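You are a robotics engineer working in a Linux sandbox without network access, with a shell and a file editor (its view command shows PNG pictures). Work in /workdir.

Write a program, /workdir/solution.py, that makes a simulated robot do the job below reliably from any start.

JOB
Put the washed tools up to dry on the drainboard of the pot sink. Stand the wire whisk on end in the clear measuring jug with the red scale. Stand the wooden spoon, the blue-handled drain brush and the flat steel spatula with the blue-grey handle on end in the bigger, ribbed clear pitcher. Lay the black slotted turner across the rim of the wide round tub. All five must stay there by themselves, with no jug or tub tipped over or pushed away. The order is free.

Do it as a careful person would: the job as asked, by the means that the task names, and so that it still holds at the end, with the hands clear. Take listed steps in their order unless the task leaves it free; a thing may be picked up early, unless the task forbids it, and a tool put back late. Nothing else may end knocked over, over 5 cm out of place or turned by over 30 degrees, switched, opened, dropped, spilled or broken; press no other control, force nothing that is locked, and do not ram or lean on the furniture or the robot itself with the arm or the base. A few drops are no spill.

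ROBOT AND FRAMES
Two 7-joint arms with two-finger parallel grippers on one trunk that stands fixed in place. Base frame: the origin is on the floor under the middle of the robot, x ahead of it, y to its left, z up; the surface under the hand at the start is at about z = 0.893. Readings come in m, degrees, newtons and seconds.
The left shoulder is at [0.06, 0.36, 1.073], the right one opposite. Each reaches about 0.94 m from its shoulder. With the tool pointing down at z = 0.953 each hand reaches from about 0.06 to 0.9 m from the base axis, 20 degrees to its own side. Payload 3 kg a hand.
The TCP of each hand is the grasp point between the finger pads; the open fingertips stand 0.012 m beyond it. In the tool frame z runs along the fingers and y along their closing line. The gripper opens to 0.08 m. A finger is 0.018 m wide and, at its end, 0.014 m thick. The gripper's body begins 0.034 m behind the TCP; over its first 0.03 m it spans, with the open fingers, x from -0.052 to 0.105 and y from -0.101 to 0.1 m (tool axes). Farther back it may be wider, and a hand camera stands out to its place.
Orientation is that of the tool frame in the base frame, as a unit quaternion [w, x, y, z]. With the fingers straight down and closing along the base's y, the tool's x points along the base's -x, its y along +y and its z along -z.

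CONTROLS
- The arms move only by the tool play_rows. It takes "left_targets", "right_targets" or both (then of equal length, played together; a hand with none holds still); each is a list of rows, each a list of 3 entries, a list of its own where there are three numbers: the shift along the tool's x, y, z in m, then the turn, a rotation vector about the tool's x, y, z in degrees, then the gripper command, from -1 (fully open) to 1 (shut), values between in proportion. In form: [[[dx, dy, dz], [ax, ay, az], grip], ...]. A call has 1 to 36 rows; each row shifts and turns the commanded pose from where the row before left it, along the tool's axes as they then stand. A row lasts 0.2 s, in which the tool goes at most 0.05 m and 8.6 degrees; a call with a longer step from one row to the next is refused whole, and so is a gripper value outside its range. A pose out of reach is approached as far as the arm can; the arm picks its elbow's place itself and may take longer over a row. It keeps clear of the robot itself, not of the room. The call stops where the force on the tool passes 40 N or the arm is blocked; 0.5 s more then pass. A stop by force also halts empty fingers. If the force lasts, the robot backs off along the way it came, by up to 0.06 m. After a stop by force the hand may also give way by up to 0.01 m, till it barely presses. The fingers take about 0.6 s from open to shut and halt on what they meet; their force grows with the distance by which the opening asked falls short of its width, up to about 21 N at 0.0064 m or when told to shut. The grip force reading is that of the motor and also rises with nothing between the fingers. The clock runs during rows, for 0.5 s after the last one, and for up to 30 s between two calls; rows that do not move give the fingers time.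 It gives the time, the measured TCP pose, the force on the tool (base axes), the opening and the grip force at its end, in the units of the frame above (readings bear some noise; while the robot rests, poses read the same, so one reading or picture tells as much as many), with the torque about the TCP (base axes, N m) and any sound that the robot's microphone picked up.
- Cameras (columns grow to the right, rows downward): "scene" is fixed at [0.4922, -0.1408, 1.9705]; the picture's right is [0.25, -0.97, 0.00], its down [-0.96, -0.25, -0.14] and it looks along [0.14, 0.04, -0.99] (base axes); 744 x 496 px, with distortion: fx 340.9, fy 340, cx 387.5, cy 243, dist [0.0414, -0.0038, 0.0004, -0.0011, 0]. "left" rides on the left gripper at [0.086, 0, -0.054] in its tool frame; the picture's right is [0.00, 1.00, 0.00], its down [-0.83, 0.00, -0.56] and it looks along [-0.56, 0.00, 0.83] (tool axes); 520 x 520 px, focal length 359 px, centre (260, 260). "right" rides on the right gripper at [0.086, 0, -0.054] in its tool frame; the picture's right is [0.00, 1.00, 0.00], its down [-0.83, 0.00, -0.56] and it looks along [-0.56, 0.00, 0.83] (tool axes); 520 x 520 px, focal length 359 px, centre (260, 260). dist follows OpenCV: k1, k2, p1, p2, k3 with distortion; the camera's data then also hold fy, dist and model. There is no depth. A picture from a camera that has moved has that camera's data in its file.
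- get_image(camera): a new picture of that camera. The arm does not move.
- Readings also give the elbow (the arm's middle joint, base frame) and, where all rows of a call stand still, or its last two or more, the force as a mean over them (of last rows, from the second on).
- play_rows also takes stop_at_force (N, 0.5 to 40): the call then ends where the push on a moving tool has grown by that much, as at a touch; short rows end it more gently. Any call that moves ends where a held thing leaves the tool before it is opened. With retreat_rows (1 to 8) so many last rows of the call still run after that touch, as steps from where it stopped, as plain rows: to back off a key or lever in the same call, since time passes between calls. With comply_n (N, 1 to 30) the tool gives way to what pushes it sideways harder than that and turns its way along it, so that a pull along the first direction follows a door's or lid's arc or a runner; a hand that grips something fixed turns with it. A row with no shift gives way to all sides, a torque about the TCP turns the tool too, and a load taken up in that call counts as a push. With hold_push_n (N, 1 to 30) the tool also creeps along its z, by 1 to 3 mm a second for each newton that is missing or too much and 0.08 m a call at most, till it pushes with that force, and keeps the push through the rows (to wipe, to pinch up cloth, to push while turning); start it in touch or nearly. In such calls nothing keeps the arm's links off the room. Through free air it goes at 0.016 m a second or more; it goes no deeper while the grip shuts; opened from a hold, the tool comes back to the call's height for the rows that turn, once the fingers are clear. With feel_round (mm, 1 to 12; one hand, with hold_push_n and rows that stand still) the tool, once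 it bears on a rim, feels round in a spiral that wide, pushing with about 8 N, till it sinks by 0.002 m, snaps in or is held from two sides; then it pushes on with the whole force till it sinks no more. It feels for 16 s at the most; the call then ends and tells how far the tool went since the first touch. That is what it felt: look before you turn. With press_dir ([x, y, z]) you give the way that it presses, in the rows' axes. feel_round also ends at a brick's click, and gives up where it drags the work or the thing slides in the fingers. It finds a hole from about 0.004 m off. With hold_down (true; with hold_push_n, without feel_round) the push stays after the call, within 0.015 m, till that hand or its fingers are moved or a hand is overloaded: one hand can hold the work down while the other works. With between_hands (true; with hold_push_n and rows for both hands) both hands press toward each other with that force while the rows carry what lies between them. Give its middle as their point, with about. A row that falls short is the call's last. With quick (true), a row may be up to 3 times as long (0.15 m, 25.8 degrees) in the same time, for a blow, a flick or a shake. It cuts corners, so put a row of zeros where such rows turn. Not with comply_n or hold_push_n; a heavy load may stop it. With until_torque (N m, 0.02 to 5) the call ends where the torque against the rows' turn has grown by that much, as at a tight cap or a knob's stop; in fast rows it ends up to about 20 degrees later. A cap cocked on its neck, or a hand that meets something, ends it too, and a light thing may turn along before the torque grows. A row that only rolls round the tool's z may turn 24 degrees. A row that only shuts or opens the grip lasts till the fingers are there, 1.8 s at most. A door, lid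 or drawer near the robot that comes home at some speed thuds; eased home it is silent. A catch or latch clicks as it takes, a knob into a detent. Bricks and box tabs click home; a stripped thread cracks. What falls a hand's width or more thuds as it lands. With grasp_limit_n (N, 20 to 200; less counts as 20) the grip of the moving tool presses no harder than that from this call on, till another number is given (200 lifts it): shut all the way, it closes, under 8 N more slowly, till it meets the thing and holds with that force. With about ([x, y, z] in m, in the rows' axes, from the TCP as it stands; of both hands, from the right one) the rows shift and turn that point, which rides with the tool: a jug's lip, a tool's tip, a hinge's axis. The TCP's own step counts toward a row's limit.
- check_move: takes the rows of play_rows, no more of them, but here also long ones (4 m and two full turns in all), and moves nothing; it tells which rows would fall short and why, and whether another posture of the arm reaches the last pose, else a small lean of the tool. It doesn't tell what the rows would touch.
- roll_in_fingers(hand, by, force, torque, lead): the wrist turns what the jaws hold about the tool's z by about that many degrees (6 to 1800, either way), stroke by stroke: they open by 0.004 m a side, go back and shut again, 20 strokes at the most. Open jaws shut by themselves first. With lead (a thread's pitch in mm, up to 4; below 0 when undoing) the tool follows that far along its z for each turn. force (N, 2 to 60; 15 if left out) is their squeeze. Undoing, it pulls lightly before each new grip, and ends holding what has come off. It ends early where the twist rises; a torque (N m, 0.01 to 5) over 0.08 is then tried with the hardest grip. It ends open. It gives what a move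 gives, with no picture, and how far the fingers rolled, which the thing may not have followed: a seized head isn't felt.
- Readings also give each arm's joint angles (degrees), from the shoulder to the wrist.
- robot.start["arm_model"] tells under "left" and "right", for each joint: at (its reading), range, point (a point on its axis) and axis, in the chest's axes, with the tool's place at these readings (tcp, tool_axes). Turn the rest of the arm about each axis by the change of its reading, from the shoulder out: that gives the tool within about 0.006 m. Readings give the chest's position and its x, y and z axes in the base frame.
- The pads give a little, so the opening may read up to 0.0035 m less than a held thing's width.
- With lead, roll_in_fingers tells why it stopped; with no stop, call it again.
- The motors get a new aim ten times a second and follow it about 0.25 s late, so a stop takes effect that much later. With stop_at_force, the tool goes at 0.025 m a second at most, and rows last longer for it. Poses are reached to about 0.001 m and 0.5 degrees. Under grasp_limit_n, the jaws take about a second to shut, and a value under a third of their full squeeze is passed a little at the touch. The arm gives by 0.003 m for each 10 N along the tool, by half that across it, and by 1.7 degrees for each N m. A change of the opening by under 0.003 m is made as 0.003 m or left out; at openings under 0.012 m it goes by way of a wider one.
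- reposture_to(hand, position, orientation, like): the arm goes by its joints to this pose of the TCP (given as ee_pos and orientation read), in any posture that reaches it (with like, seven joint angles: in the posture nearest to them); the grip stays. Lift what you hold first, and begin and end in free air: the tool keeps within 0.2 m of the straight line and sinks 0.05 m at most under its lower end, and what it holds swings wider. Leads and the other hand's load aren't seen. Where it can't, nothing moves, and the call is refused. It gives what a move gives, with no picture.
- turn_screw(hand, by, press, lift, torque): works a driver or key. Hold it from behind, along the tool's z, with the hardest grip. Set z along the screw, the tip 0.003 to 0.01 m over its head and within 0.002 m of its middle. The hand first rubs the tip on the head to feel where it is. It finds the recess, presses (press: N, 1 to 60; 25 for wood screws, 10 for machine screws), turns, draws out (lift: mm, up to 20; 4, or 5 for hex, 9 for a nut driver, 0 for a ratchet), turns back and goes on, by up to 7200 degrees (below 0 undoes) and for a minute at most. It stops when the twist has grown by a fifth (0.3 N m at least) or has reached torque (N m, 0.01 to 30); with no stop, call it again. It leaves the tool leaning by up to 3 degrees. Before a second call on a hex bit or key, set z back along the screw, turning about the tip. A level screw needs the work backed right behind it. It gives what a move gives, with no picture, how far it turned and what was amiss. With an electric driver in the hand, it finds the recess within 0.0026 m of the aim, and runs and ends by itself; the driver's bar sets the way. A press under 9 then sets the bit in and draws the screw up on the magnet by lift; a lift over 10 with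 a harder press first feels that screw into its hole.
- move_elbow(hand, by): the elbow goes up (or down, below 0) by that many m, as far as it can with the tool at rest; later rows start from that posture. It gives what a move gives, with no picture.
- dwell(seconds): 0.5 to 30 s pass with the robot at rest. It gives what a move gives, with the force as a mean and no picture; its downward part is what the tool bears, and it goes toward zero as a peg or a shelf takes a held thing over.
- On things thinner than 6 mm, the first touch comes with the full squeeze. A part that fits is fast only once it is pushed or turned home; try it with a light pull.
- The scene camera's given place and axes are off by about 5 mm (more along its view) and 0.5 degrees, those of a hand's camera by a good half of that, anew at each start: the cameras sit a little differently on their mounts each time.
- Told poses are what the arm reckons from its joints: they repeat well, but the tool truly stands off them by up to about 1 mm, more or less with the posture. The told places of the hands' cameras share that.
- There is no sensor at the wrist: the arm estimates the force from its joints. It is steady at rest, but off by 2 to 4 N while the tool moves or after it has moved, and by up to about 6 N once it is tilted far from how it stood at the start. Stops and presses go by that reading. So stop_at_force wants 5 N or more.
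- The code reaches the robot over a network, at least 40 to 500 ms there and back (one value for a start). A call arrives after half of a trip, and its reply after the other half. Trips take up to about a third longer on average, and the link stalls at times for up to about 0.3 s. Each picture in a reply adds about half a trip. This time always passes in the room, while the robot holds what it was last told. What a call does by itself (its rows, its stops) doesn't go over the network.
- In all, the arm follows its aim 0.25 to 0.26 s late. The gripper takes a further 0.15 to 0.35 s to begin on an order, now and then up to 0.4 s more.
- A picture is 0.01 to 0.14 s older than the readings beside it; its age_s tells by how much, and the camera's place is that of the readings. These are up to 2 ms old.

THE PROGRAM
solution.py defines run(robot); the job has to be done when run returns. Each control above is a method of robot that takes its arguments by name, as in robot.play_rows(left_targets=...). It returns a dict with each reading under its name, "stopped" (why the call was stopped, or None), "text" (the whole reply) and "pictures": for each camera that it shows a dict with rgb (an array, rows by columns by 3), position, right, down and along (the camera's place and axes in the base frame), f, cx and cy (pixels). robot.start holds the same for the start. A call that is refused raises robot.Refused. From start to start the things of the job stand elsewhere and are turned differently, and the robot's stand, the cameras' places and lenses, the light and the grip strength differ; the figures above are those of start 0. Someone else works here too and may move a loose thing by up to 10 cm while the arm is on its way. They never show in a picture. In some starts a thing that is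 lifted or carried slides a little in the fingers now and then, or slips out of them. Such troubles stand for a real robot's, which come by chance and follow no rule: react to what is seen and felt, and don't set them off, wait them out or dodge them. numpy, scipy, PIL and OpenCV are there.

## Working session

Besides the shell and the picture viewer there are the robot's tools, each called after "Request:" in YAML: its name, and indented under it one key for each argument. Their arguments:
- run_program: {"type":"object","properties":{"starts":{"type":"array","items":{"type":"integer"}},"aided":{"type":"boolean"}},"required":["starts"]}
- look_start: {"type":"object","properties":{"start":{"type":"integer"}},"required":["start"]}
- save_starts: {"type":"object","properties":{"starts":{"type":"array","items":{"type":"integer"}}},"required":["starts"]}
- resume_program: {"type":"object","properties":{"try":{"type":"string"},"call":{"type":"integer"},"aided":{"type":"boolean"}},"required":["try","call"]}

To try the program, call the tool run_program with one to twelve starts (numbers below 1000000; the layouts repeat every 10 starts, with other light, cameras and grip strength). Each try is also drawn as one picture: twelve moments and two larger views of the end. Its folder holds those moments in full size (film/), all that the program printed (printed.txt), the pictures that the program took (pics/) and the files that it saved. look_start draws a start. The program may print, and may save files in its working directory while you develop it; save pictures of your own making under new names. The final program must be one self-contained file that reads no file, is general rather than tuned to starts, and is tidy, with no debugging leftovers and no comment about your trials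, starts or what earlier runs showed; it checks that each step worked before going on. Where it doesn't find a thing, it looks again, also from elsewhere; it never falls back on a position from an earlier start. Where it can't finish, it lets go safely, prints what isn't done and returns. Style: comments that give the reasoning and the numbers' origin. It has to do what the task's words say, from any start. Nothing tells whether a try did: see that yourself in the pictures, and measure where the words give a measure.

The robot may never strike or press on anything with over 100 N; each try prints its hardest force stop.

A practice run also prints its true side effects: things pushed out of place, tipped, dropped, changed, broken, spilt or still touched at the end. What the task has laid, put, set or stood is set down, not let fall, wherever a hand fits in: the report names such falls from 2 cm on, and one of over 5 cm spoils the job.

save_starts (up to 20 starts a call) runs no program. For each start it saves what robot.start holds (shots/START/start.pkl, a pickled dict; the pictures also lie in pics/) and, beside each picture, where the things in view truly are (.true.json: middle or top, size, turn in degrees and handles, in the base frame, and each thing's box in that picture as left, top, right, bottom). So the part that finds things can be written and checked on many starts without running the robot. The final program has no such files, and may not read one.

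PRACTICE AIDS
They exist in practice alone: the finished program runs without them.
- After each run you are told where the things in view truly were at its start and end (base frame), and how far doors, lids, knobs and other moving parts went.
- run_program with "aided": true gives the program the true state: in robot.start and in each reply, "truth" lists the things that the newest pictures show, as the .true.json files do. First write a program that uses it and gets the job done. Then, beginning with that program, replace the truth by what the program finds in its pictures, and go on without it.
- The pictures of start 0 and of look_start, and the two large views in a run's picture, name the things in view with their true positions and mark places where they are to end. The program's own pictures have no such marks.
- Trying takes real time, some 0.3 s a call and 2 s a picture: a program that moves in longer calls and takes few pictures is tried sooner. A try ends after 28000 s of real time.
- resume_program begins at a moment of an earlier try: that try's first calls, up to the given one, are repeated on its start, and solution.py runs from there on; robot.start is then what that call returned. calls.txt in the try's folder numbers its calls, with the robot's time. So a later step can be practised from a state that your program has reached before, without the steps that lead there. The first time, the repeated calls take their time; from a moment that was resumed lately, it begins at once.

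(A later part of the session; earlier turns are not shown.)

View /tmp/m.png

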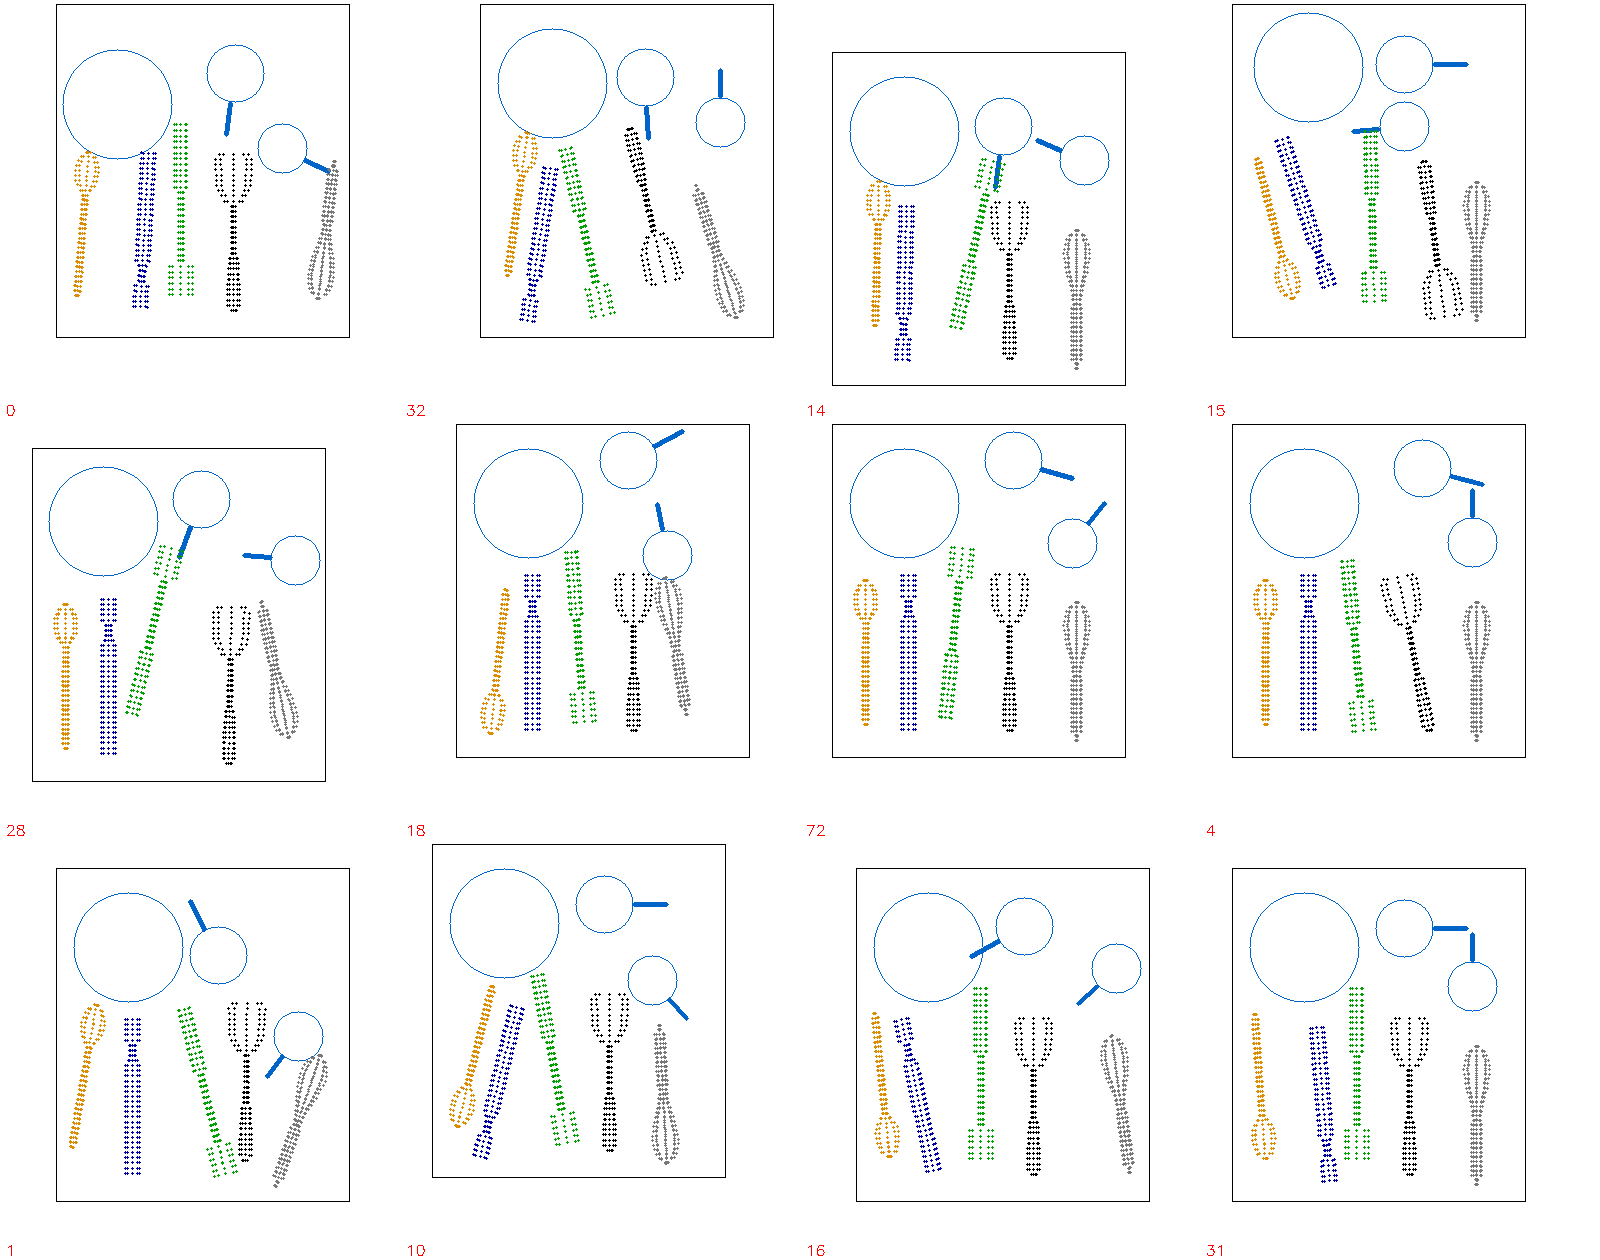

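```bash
cd /workdir; ls; ls dev; wc -l dev/p_*.py; cat dev/build.sh; cat dev/p_geom.py dev/p_arm.py
```

```text
dev
pics
runs
shots
solution.py
start0
build.sh
cam.py
dbg.py
e1.py
e2.py
e3.py
e4.py
kin0.py
lib0.py
mont.py
off.py
p_arm.py
p_geom.py
p_job.py
p_plan.py
p_see.py
rand.py
show.py
tr.py
   97 dev/p_arm.py
  191 dev/p_geom.py
  376 dev/p_job.py
  250 dev/p_plan.py
  389 dev/p_see.py
 1303 total
#!/bin/bash
cd /workdir/dev
if [ "$1" = dbg ]; then cat p_geom.py p_arm.py p_see.py p_plan.py p_job.py tr.py dbg.py > ../solution.py; else cat p_geom.py p_arm.py p_see.py p_plan.py p_job.py > ../solution.py; fi
python3 -m py_compile ../solution.py; rm -rf ../__pycache__; wc -l ../solution.py
import copy
import itertools
from types import SimpleNamespace as Record

import numpy as np
import cv2
from scipy.spatial.transform import Rotation as Rot

BOARD = 0.893
X, Y, Z = np.eye(3)
DOWN = np.diag([-1.0, 1.0, -1.0])


def unit(v):
    v = np.asarray(v, float)
    return v / np.maximum(np.linalg.norm(v, axis=-1, keepdims=True), 1e-12)


def rot(axis, degrees):
    return Rot.from_rotvec(unit(axis) * np.radians(degrees)).as_matrix()


def bearing(degrees):
    a = np.radians(degrees)
    return np.stack([np.cos(a), np.sin(a), np.zeros_like(a)], -1)


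def azimuth(v):
    return float(np.degrees(np.arctan2(v[1], v[0])))


def wrap(degrees):
    return (degrees + 180.0) % 360.0 - 180.0


def carry_over(a, b):
    """The smallest rotation that takes unit vector a to b."""
    return rot(np.cross(a, b), np.degrees(np.arccos(np.clip(a @ b, -1, 1))))


class Tool:
    def __init__(self, name, profile, bulge, rest, grip):
        self.name, self.bulge = name, bulge
        self.profile = np.array(profile, float) / 1000
        self.half = self.profile[-1, 0]
        self.rest = np.array(rest) / 1000
        self.grip = np.array(grip) / 1000
        self.s = np.linspace(-self.half, self.half, 31)
        w, t = self.section(self.s)
        a = np.linspace(0, 2 * np.pi, 8, endpoint=False)
        self.skin = np.stack([self.s[:, None] + 0 * a, w[:, None] * np.cos(a), t[:, None] * np.sin(a)], -1).reshape(-1, 3)
        self.outline = self.traced(0.018)

    def traced(self, step):
        """The profile from the middle of one end to that of the other, cut into pieces no longer than the step."""
        corners = np.vstack([(-self.half, 0, 0), self.profile, (self.half, 0, 0)])
        return np.vstack([corners[0]] + [np.linspace(a, b, 1 + int(np.ceil(np.linalg.norm(b - a) / step)))[1:]
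                                         for a, b in zip(corners, corners[1:])])

    def section(self, s):
        return [np.interp(s, self.profile[:, 0], self.profile[:, k]) for k in (1, 2)]

    def lying(self, xy, yaw, rise):
        """Poses for rows of places, yaws and heights of the two ends over the board."""
        slope = np.clip(self.rest[1] + (rise[:, 1] - rise[:, 0]) / (2 * self.half), -0.9, 0.9)
        A = Rot.from_euler("ZY", np.column_stack([np.radians(yaw), -np.arcsin(slope)])).as_matrix()
        return at_height(xy, BOARD + self.rest[0] + rise.mean(1)), A

    def balls(self, pose):
        s = np.linspace(-self.half, self.half, 61)[1:-1]
        return np.column_stack([pose[0] + s[:, None] * pose[1][:, 0], np.minimum(self.section(s)[0], self.half - abs(s) + 0.01)])


TOOLS = {t.name: t for t in (
    Tool("whisk", [(-144, 2, 5), (-131, 2, 5), (-130, 6, 6), (-126, 10.2, 10.2), (-19, 10.2, 10.2), (-18, 6, 6), (20, 11, 11), (60, 22, 22),
                   (95, 27, 27), (120, 24, 24), (137, 14, 14), (144, 3, 3)], 0.15, (20, 72), (-70, -85, -100, -55, -35)),
    Tool("spoon", [(-150, 3, 3), (-146, 5.7, 5.7), (-140, 6.3, 6.3), (-80, 6.2, 6.2), (-10, 5.6, 5.6), (64, 5.1, 5), (75, 15, 5),
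                   (90, 22, 6), (107, 24, 6), (125, 22, 6), (140, 15, 5), (150, 4, 3)], 0.4, (7, 15), (-92, -105, -120, -30, 20)),
    Tool("brush", [(-160, 14.5, 14.5), (74, 14.5, 14.5), (75, 6, 6), (109, 6, 6), (110, 14.5, 14.5), (160, 14.5, 14.5)],
         0.3, (15, 0), (-80, -95, -115, -35, 15)),
    Tool("spatula", [(-177, 12.6, 6), (-38, 12.6, 6), (-37, 5.8, 2), (108, 5.8, 2), (109, 23.5, 2), (177, 23.5, 2)],
         0.85, (5, -16), (-66, -85, -110, -50, 0)),
    Tool("turner", [(-164, 4, 4), (-158, 11.6, 7), (-130, 12.3, 8), (-112, 11.9, 8), (-70, 9.6, 7), (-47, 8.7, 7), (-46, 4.5, 4),
                    (64, 4.4, 4), (65, 18, 2), (92, 35, 2), (155, 38, 2), (163, 30, 2)], 0.4, (10, 0), (-62, -80, -100, -20, 20)))}


class Vessel:
    def __init__(self, name, base, rim, height, floor, handle):
        self.name, self.base, self.rim, self.height, self.floor, self.handle = name, base, rim, height, floor, handle

    def gap(self, place, pts):
        r = np.hypot(pts[..., 0] - place[0], pts[..., 1] - place[1]) - self.base
        z = pts[..., 2] - BOARD
        dr = self.rim - self.base
        t = np.clip((r * dr + z * self.height) / (dr ** 2 + self.height ** 2), 0, 1)
        wall = np.hypot(r - t * dr, z - t * self.height) - 0.002
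        if not self.handle:
            return wall
        a = at_height(place[:2], BOARD) + bearing(place[2]) * (self.handle - 0.028)
        return np.minimum(wall, segment_gap(pts, a + 0.05 * Z, a + (self.height - 0.03) * Z) - 0.028)

    def room(self, place, pts):
        """How far inside the wall the points are."""
        radius = np.interp(pts[..., 2] - BOARD, [0, self.height], [self.base, self.rim]) - 0.002
        return radius - np.hypot(pts[..., 0] - place[0], pts[..., 1] - place[1])


VESSELS = {v.name: v for v in (
    Vessel("jug", 0.040, 0.054, 0.135, 0.004, 0.107),
    Vessel("pitcher", 0.052, 0.062, 0.167, 0.004, 0.128),
    Vessel("tub", 0.098, 0.115, 0.108, 0.007, 0))}
HOME_OF = {"whisk": "jug", "spoon": "pitcher", "brush": "pitcher", "spatula": "pitcher", "turner": "tub"}
RAIL_HEIGHT, RAIL_RADIUS = 0.927, 0.015
DEPTH, WIDTH = 0.692, 0.612
UPRIGHT = -0.7


def segment_gap(pts, a, b):
    d = b - a
    t = np.clip((pts - a) @ d / (d @ d), 0, 1)
    return np.linalg.norm(pts - a - t[..., None] * d, axis=-1)


def grid(*ranges):
    return np.stack(np.meshgrid(*ranges, indexing="ij"), -1).reshape(-1, len(ranges))


def disc(radius, step):
    spots = grid(*[step * np.arange(-(radius // step), radius // step + 1)] * 2)
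    return spots[np.hypot(*spots.T) <= radius]


def at_height(xy, z):
    return np.concatenate([xy, np.broadcast_to(z, np.shape(xy)[:-1])[..., None]], -1)


class World:
    def __init__(self):
        self.corner = None      # where the middles of the front and left rails meet
        self.vessels = {}       # name: (x, y, handle's azimuth)
        self.tools = {}         # name: (middle, axes)
        self.robot = []         # capsules (end, end, radius) of the parts of the robot that stand still

    def without(self, *names):
        rest = copy.copy(self)
        rest.vessels = {n: v for n, v in self.vessels.items() if n not in names}
        rest.tools = {n: t for n, t in self.tools.items() if n not in names}
        return rest

    def is_put(self, name):
        """Whether the tool is where the job wants it."""
        if name not in self.tools or HOME_OF[name] not in self.vessels:
            return False
        (c, A), half, vessel = self.tools[name], TOOLS[name].half, VESSELS[HOME_OF[name]]
        place = self.vessels[vessel.name]
        if name == "turner":
            along, across = (c[:2] - place[:2]) @ A[:2, :2]
            chord = np.sqrt(max(vessel.rim ** 2 - across ** 2, 0))
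            return abs(across) < 0.07 and abs(along) + chord + 0.008 < half and abs(A[2, 0]) < 0.1 and c[2] > BOARD + vessel.height - 0.01
        foot = c + half * A[:, 0]
        return A[2, 0] < UPRIGHT and vessel.room(place, foot) > -0.01 and foot[2] < BOARD + vessel.height / 2

    @property
    def put(self):
        return set(filter(self.is_put, self.tools))

    def spots(self, step, margin):
        x, y = self.corner
        return grid(np.arange(x + margin, x + DEPTH - margin, step), np.arange(y - WIDTH + margin - 0.02, y - margin, step))

    def furniture_gap(self, pts):
        corner = at_height(self.corner, RAIL_HEIGHT)
        raised = np.maximum(pts, (-9, -9, RAIL_HEIGHT))
        rails = np.minimum(segment_gap(raised, corner, corner - 2 * Y), segment_gap(raised, corner, corner + DEPTH * X))
        back = corner[0] + DEPTH - pts[..., 0] + np.clip(pts[..., 2] - 1.07, 0, 0.05)
        return np.minimum(rails - RAIL_RADIUS, back)

    def tool_gap(self, name, pts):
        tool, (c, A) = TOOLS[name], self.tools[name]
        local = (pts - c) @ A
        s = np.clip(local[..., 0], -tool.half, tool.half)
        w, t = tool.section(s)
        side = np.hypot(np.maximum(np.abs(local[..., 1]) - (w - t).clip(0), 0), local[..., 2]) - t
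        return np.hypot(np.maximum(side, 0), local[..., 0] - s) + np.minimum(side, 0)

    def gap(self, pts):
        """The distance from each point to the nearest thing, the board's top left aside."""
        gaps = [self.furniture_gap(pts)] + [self.tool_gap(name, pts) for name in self.tools]
        gaps += [VESSELS[name].gap(place, pts) for name, place in self.vessels.items()]
        gaps += [segment_gap(pts, a, b) - radius for a, b, radius in self.robot]
        return np.min(gaps, 0)


SHOULDERS = {"left": np.array([0.06, 0.36, 1.073]), "right": np.array([0.06, -0.36, 1.073])}
CAMERA = np.array([0.086, 0, -0.054])
CAMERA_TILT = 34.2


def looking(camera, target):
    ray = unit(np.subtract(target, camera))
    R = rot(Z, azimuth(ray)) @ rot(Y, CAMERA_TILT - np.degrees(np.arccos(-ray[2]))) @ DOWN
    return camera - R @ CAMERA, R


def _hand_balls():
    balls = [(x, y, z, 0.017) for x in (-0.010, 0.010) for y in np.linspace(-0.085, 0.085, 8) for z in (-0.051,)]
    balls += [(0, y, -0.078, 0.031) for y in np.linspace(-0.072, 0.072, 5)]
    balls += [(-0.040, 0, z, 0.020) for z in (-0.056, -0.076)]
    balls += [(0.093, 0, -0.070, 0.022), (0.060, 0, -0.088, 0.016)]
    balls += [(0, 0, z, 0.050) for z in (-0.135, -0.18, -0.22, -0.255)]
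    balls += [(-0.055, y, -0.14, 0.030) for y in (-0.055, 0.055)]
    return np.array(balls)


HAND = _hand_balls()


def finger_balls(opening):
    return np.array([(0, side * (opening / 2 + y), z, r) for side in (-1, 1)
                     for y, z, r in ((0.007, 0.003, 0.009), (0.009, -0.010, 0.010), (0.016, -0.025, 0.012))])


def in_world(poses, pts):
    p, R = poses
    return p[..., None, :] + np.einsum("...ij,kj->...ki", R, pts)


def between(a, b, n):
    """n poses from a (left out) to b along the straight line and the shortest turn."""
    t = np.arange(1, n + 1)[:, None] / n
    turn = Rot.from_matrix(a[1].T @ b[1]).as_rotvec()
    return list(zip(a[0] + t * (b[0] - a[0]), a[1] @ Rot.from_rotvec(t * turn).as_matrix()))


def apart(a, b):
    return np.linalg.norm(b[0] - a[0]), np.degrees(Rot.from_matrix(a[1].T @ b[1]).magnitude())


class Arm:
    def __init__(self, start, side):
        m = start["arm_model"][side]
        chest, axes = np.array(start["chest position"]), np.array(start["chest axes"])
        self.side = side
        self.q0 = np.radians(m["at"])
        self.low, self.high = np.radians(m["range"]).T
        self.low[3] = np.radians(29)
        self.points = np.array(m["point"]) @ axes + chest
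        self.axes = unit(m["axis"]) @ axes
        self.tcp = np.array(m["tcp"]) @ axes + chest
        self.R0 = Rot.from_matrix((np.array(m["tool_axes"]) @ axes).T).as_matrix()
        self.K = np.array([np.cross(np.eye(3), a) for a in self.axes])

    def forward(self, q):
        d = (q - self.q0)[:, :, None, None]
        turns = np.eye(3) + np.sin(d) * self.K + (1 - np.cos(d)) * (self.K @ self.K)
        R, t = np.broadcast_to(np.eye(3), (len(q), 3, 3)), 0
        points, axes = [], []
        for i in range(7):
            points.append(R @ self.points[i] + t)
            axes.append(R @ self.axes[i])
            R = R @ turns[:, i]
            t = points[-1] - R @ self.points[i]
        return R @ self.tcp + t, R @ self.R0, np.stack(points, 1), np.stack(axes, 1)

    def follow(self, q, p, R):
        """Joint paths for a batch of tool paths p (paths, steps, 3), R (paths, steps, 3, 3)."""
        q = np.tile(q, (len(p), 1)) if q.ndim == 1 else q
        out, joints, axes = [], [], []
        miss = np.zeros(len(p))
        for k in range(p.shape[1]):
            for _ in range(3):
                tcp, turn, points, ax = self.forward(q)
                e = np.concatenate([p[:, k] - tcp, 0.3 * Rot.from_matrix(R[:, k] @ turn.transpose(0, 2, 1)).as_rotvec()], 1)
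                Jt = np.concatenate([np.cross(ax, tcp[:, None] - points), 0.3 * ax], 2)
                dq = (Jt @ np.linalg.solve(Jt.transpose(0, 2, 1) @ Jt + 1e-4 * np.eye(6), e[..., None]))[..., 0]
                q = q + dq * np.minimum(1, 0.3 / np.abs(dq).max(1, keepdims=True).clip(1e-9))
            miss = np.maximum(miss, np.linalg.norm(e, axis=1))
            out.append(q), joints.append(points), axes.append(ax)
        q = np.stack(out, 1)
        room = np.degrees(np.minimum(q - self.low, self.high - q).min((1, 2)))
        return q, np.where(miss < 0.004, room, -90.0), self.link_balls(np.stack(joints, 2), np.stack(axes, 2))

    LINK_RADII = np.array([0.055, 0.06, 0.06, 0.06, 0.06, 0.065, 0.075])

    def link_balls(self, points, axes):
        elbow, wrist, across = points[:, 3], points[:, 5], axes[:, 5] * (1 if self.side == "right" else -1)
        return np.stack([wrist - 0.02 * across, wrist + 0.065 * across, 0.75 * wrist + 0.25 * elbow + 0.05 * across,
                         0.6 * wrist + 0.4 * elbow, 0.4 * wrist + 0.6 * elbow, 0.2 * wrist + 0.8 * elbow, elbow], -2)
```

```bash
cd /workdir; cat dev/p_plan.py
```

```text
NO_WAY = 100
SWING_STEPS = 26
HOVER, LIFT = 0.05, 0.10


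def shifted(pose, by):
    return pose[0] + by, pose[1]


def stack(paths):
    return np.array([[p for p, _ in path] for path in paths]), np.array([[R for _, R in path] for path in paths])


def chain(start, *legs):
    path = []
    for pose, n in legs:
        path += between(path[-1] if path else start, pose, n)
    return path


def swings(a, b, arches=(0.05,)):
    """Paths from pose a to b: a turn about the vertical, either way round, with the tilt that is left, over an arch."""
    yaw = wrap(azimuth(b[1][:, 1]) - azimuth(a[1][:, 1]))
    t = np.arange(1, SWING_STEPS + 1)[:, None] / SWING_STEPS
    (p,), (R,) = stack([between(a, (b[0], rot(Z, -yaw) @ b[1]), SWING_STEPS)])
    return [list(zip(p + arch * np.sin(np.pi * t) * Z, Rot.from_rotvec(np.radians(turn) * t * Z).as_matrix() @ R))
            for turn in ([yaw] if abs(yaw) < 45 else [yaw, yaw - 360 * np.sign(yaw)]) for arch in arches]


def in_hand(hand, pose):
    return hand[1].T @ (pose[0] - hand[0]), hand[1].T @ pose[1]


def out_of_hand(hand, held):
    return hand[0] + hand[1] @ held[0], hand[1] @ held[1]


def hand_gap(world, poses, opening):
    balls = np.vstack([HAND, finger_balls(opening)])
    pts = in_world(poses, balls[:, :3])
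    over_board = pts[..., :len(HAND), 2] - HAND[:, 3] - BOARD
    return np.minimum((world.gap(pts) - balls[:, 3]).min(-1), over_board.min(-1))


def crowding(gap, wanted, least):
    """A cost that sets in below the wanted gap, is 1 where nothing is left, and forbids gaps under the least."""
    return np.square((1 - gap / wanted).clip(0)) + NO_WAY * (gap < least)


def rated(world, arm, q, options, opening, tool=None, held=None):
    """The options (.way through the air, then .close, all of one length) with the cost of following them, cheapest first."""
    p, R = stack([o.way + o.close for o in options])
    joints, room, links = arm.follow(q, p, R)
    strides = np.degrees(np.abs(np.diff(joints, axis=1)).max(2))
    cost = 3 * crowding(room, 20, 3) + strides.sum(1) / 300 + (strides.max(1) - 20).clip(0) / 5
    live = cost < max(NO_WAY, cost.min() + NO_WAY)
    air = p[live, :len(options[0].way)], R[live, :len(options[0].way)]
    link_gap = np.minimum(world.gap(links[live]), links[live, ..., 2] - BOARD) - Arm.LINK_RADII
    cost[live] += crowding(hand_gap(world, air, opening), 0.035, 0.002).sum(1) + 3 * crowding(link_gap.min((1, 2)), 0.05, 0.008)
    if tool:
        pts = in_world(air, held[0] + tool.skin[::3] @ held[1].T)
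        cost[live] += crowding(np.minimum(world.gap(pts), pts[..., 2] - BOARD).min(-1), 0.035, 0.002).sum(1)
        cost[live] += 2 * (world.corner[1] - WIDTH + 0.03 - pts[..., 1].mean(-1)).clip(0).sum(1)
    for option, extra, end in zip(options, cost, joints[:, -1]):
        option.cost, option.joints = option.cost + extra, end
    return sorted(options, key=lambda o: o.cost)


def grasps(world, tool, aside=False):
    """The best grasp from above for each place on the handle and each side for the camera."""
    c, A = world.tools[tool.name]
    to_stand = not aside and tool.name != "turner"
    places = [(0.4 * rank, s) for rank, s in enumerate(tool.grip)]
    if to_stand:
        places = [(cost, s) for cost, s in places if tool.half - s > VESSELS[HOME_OF[tool.name]].height + 0.06]
    if aside:
        places = [(15 * abs(s + 0.04), s) for s in np.arange(0.015 - tool.half, tool.half - 0.01, 0.015)
                  if np.ptp(tool.section(s + np.array([-0.012, 0, 0.012]))[0]) < 0.003 and tool.section(s)[0] < 0.016]
    rest, found = world.without(tool.name), []
    tilts = grid((0, 3, -3, 6, -6, 10, -10, 16, -16), (0, 8, -8, 16, -16, 28, -28))
    for (extra, s), side in itertools.product(places, (-1,) if to_stand else (-1, 1)):
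        x, width, spot = side * A[:, 0], 2 * tool.section(s)[0], c + s * A[:, 0]
        y = unit(np.cross(x, Z))
        R = np.column_stack([x, y, np.cross(x, y)]) @ Rot.from_euler("YX", tilts[:, ::-1], degrees=True).as_matrix()
        options = []
        for opening in width + np.array([0.030, 0.020, 0.013]):
            tips = np.array([(a, b * (opening / 2 + 0.010), 0.012) for a in (-0.009, 0.009) for b in (-1, 1)])
            short = ((BOARD + 0.0015 - in_world((spot + 0 * R[:, 0], R), tips)[..., 2].min(1)) / -R[:, 2, 2]).clip(0)
            p = spot - short[:, None] * R[:, :, 2]
            gap = np.min([hand_gap(rest, (p + rise * Z, R), opening) for rise in (0, 0.02, HOVER, LIFT)], 0)
            cost = (extra + np.abs(tilts) @ (0.04, 0.05) + 30 * (width + 0.030 - opening)
                    + 4 * crowding(gap, 0.009, 0.0015) + crowding(0.012 - short, 0.003, 0.001))
            k = np.argmin(cost)
            options.append(Record(pose=(p[k], R[k]), opening=opening, width=width, cost=cost[k], held=in_hand((p[k], R[k]), (c, A)), snags=[]))
        found.append(min(options, key=lambda o: o.cost))
    return sorted((g for g in found if g.cost < NO_WAY), key=lambda g: g.cost)


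def reaches(stance, grasp):
    hover, lift = shifted(grasp.pose, HOVER * Z), shifted(grasp.pose, LIFT * Z)
    options = [Record(way=way, close=chain(lift, (hover, 1), (grasp.pose, 2), (lift, 3)), cost=grasp.cost)
               for way in swings(stance.pose, lift, (0, 0.08))]
    return rated(stance.world, stance.arm, stance.joints, options, grasp.opening)


def leaning(tool, held, upright, toward, angles):
    """Hand poses that tilt the tool about its foot, which stays as high as it is."""
    skin = held[0] + tool.skin @ held[1].T
    pivot = held[0] + (tool.half - 0.02) * held[1][:, 0]
    R = Rot.from_rotvec(np.radians(angles)[:, None] * bearing(toward + 90)).as_matrix() @ upright[1]
    p = upright[0] + upright[1] @ pivot - R @ pivot
    p[:, 2] += in_world(upright, skin)[:, 2].min() - in_world((p, R), skin)[..., 2].min(1)
    return p, R


def stands(world, tool, load):
    """Ways to lower the tool head first into its vessel and lean it on the rim."""
    held, opening = load.held, load.opening
    vessel = VESSELS[HOME_OF[tool.name]]
    place, outside, put = world.vessels[vessel.name], world.without(vessel.name), world.put
    to_come = any(HOME_OF[n] == vessel.name and n not in put and n != tool.name for n in TOOLS)
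    facing = azimuth(place[:2] - SHOULDERS["right"][:2])
    skin = held[0] + tool.skin @ held[1].T
    head = skin.reshape(-1, 8, 3)[15 + np.argmax(tool.skin[120::8, 1])]
    feet = at_height(place[:2] + disc(vessel.base - 0.01, 0.004), BOARD + vessel.floor + 0.001)
    shunned = sum(4 * crowding(np.linalg.norm((feet - spot)[:, :2], axis=1), 0.025, 0) for spot in load.snags)
    found = []
    for heading in facing + np.arange(-90, 91, 15):
        R = np.column_stack([Z, bearing(heading - 90), bearing(heading)]) @ carry_over(held[1][:, 0], -X)
        tip = R @ (held[0] + tool.half * held[1][:, 0])
        outline = at_height((feet[:, None] + head @ R.T - tip)[..., :2], BOARD + 0.02)
        gap = np.minimum(outside.gap(outline + np.arange(0, 0.22, 0.02)[:, None, None, None] * Z).min((0, 2)),
                         vessel.room(place, outline).min(1))
        tight, cramped = 10 * crowding(gap, 0.009, -0.004), 5 * crowding(hand_gap(world, (feet - tip, R), opening), 0.015, 0.003)
        entering = tight + 100 * (0.025 - gap.clip(0, 0.025)) + shunned
        resting = tight + 100 * (0.03 - (feet[:, :2] - place[:2]) @ bearing(facing)[:2])
        entry = np.argmin(entering + cramped)
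        k = np.argmin(resting + cramped) if to_come else entry
        cost = entering[entry] + to_come * resting[k] + abs(wrap(heading - facing)) / (40 if to_come else 120)
        if cost > NO_WAY / 2:
            continue
        bottom, leans = (feet[entry] - tip, R), []
        for toward in heading + np.arange(-180, 180, 15):
            start = feet[k] - tip - (not to_come) * max(gap[k] - 0.005, 0) * bearing(toward), R
            p, tilted = leaning(tool, held, start, toward, np.arange(0, 36.0))
            pts = in_world((p, tilted), skin)
            at_rim = np.abs(pts[..., 2] - BOARD - vessel.height + 0.02) < 0.025
            n = max(np.argmax(np.append(np.where(at_rim, vessel.room(place, pts), 1).min(1) < 0.001, True)) - 1, 0)
            lean = p[n], tilted[n]
            clear = shifted(lean, 0.01 * Z - 0.07 * lean[1][:, 2])
            tail = chain(bottom, (lean, 3), (clear, 3))
            (poses,), (turns,) = stack([[bottom] + tail])
            extra = (5 * crowding(hand_gap(world, (poses, turns), opening).min(), 0.02, 0.003)
                     + 4 * crowding(outside.gap(in_world((poses[:4], turns[:4]), skin)).min() - min(gap[k], 0), 0.006, -0.002)
                     + (1.5 * (1 - np.cos(np.radians(toward - facing))) if to_come else 0.4 * (1 - np.cos(np.radians(toward - heading)))))
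            if vessel.name == "pitcher" and "jug" in world.vessels and "whisk" not in put:
                extra += 3 * max(0, 1 - abs(wrap(toward - azimuth(world.vessels["jug"] - place))) / 70)
            leans.append(Record(lean=lean, clear=clear, tail=tail, cost=cost + extra))
        tips = np.array([0, -15, 15])
        for tip_by, *tipped in zip(tips, *leaning(tool, held, bottom, heading, tips)):
            above = shifted(tipped, (vessel.height + 0.025) * Z)
            before = shifted(above, -0.13 * bearing(heading))
            lead = chain(before, (above, 5), (bottom, 5))
            (poses,), (turns,) = stack([lead])
            extra = (5 * crowding(hand_gap(world, (poses, turns), opening).min(), 0.02, 0.003) + abs(tip_by) / 30
                     + 4 * crowding(world.gap(in_world((poses, turns), skin)).min() - min(gap[entry], 0), 0.006, -0.002))
            found += [Record(before=before, above=above, bottom=bottom, lean=o.lean, clear=o.clear, close=lead + o.tail, cost=o.cost + extra)
                      for o in sorted(leans, key=lambda o: o.cost)[:3]]
    return found


def lays(world, tool, load, on_tub):
    """Ways to lay the tool across the tub's rim, or else on a free part of the board."""
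    held, opening = load.held, load.opening
    if on_tub:
        tub = VESSELS["tub"]
        yaw, along, across = grid(np.arange(0, 360, 10), (0, 0.012, -0.012, 0.024, -0.024), (0, 0.02, -0.02)).T
        xy = world.vessels["tub"][:2] + (along[:, None] * bearing(yaw) + across[:, None] * bearing(yaw + 90))[:, :2]
        c, A = tool.lying(xy, yaw, np.full((len(yaw), 2), tub.height))
        cost = 3000 * along ** 2 + 30 * np.abs(across)
    else:
        spots = world.spots(0.03, 0.12)
        k, yaw = grid(np.arange(len(spots)), np.arange(0, 360, 30)).T
        c, A = tool.lying(spots[k], yaw, np.zeros((len(yaw), 2)))
        cost = 1 - np.cos(np.radians(yaw)) + 3 * np.linalg.norm(spots[k] - world.corner - (0.26, -0.28), axis=1)
        cost += 4 * crowding(world.gap(c - (tool.half + 0.02) * A[:, :, 0] + 0.07 * Z), 0.06, 0)
    R = A @ held[1].T
    p = c - R @ held[0]
    pts = in_world((c, A), tool.skin[::3])
    rest = world.without("tub") if on_tub else world
    cost += 6 * crowding(np.min([rest.gap(pts + rise * Z).min(1) for rise in (0, 0.03, 0.06)], 0), 0.03, 0.004)
    cost += 4 * crowding(np.minimum(hand_gap(rest, (p, R), opening), hand_gap(world, (p + 0.04 * Z, R), opening)), 0.025, 0.003)
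    if on_tub:
        # The hand still has to get at the tools that lie near the tub.
        for name in set(world.tools) - world.put:
            for grasp in grasps(world, TOOLS[name])[:1]:
                balls = in_world(grasp.pose, HAND[:, :3])
                reach = np.linalg.norm(pts[:, :, None, :2] - balls[:, :2], axis=-1) - HAND[:, 3]
                cost += 4 * crowding(reach.min((1, 2)).clip(0), 0.02, -1)
    found = []
    for turn in np.unique(yaw):
        k = np.argmin(np.where(yaw == turn, cost, np.inf))
        bottom = p[k], R[k]
        above = shifted(bottom, 0.06 * Z)
        found.append(Record(before=above, above=above, bottom=bottom, lean=bottom, clear=above, close=chain(above, (bottom, 2)), cost=cost[k]))
    return found


def placings(world, tool, load, aside):
    rest = world.without(tool.name)
    found = lays(rest, tool, load, not aside) if aside or tool.name == "turner" else stands(rest, tool, load)
    return sorted((o for o in found if o.cost < NO_WAY / 2), key=lambda o: o.cost)


def first_passable(stance, options, limit, lead=(), asks=6):
    """The first of the options under the limit that the robot's own check passes, after the lead."""
    return next((o for o in options[:asks] if o.cost < limit and stance.can_follow([*lead, *o.way, *o.close])), None)


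def best_carry(stance, tool, load, ends, limit=NO_WAY / 2, reach=None):
    """The cheapest of the placings, with a way to it, that costs less than the limit, or None."""
    joints, here, lead = (reach.joints, reach.close[-1], reach.way) if reach else (stance.joints, stance.pose, ())
    best = None
    for k in range(0, len(ends), 20):
        if ends[k].cost + 0.5 > limit:
            break
        options = [Record(**vars(o), way=way) for o in ends[k:k + 20] for way in swings(here, o.before, (0.02, 0.11))]
        options = rated(stance.world.without(tool.name), stance.arm, joints, options, load.opening, tool, load.held)
        option = first_passable(stance, options, limit, lead)
        if option:
            best, limit = option, option.cost
    return best


def best_plan(world, stances, tool, aside=False):
    """The cheapest arm and grasp with which the tool can also be put away (or aside), or None."""
    best, limit = None, NO_WAY / 2
    for grasp in grasps(world, tool, aside)[:4]:
        if grasp.cost + 6 > limit:
            break
        ends = placings(world, tool, grasp, aside)
        for stance in stances:
            reach = first_passable(stance, reaches(stance, grasp), limit)
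            carry = reach and best_carry(stance, tool, grasp, ends, limit - reach.cost, reach)
            if carry:
                limit = reach.cost + carry.cost
                best = Record(hand=stance.arm.side, grasp=grasp, way=reach.way, carry=carry, aside=aside, cost=limit)
    return best
```

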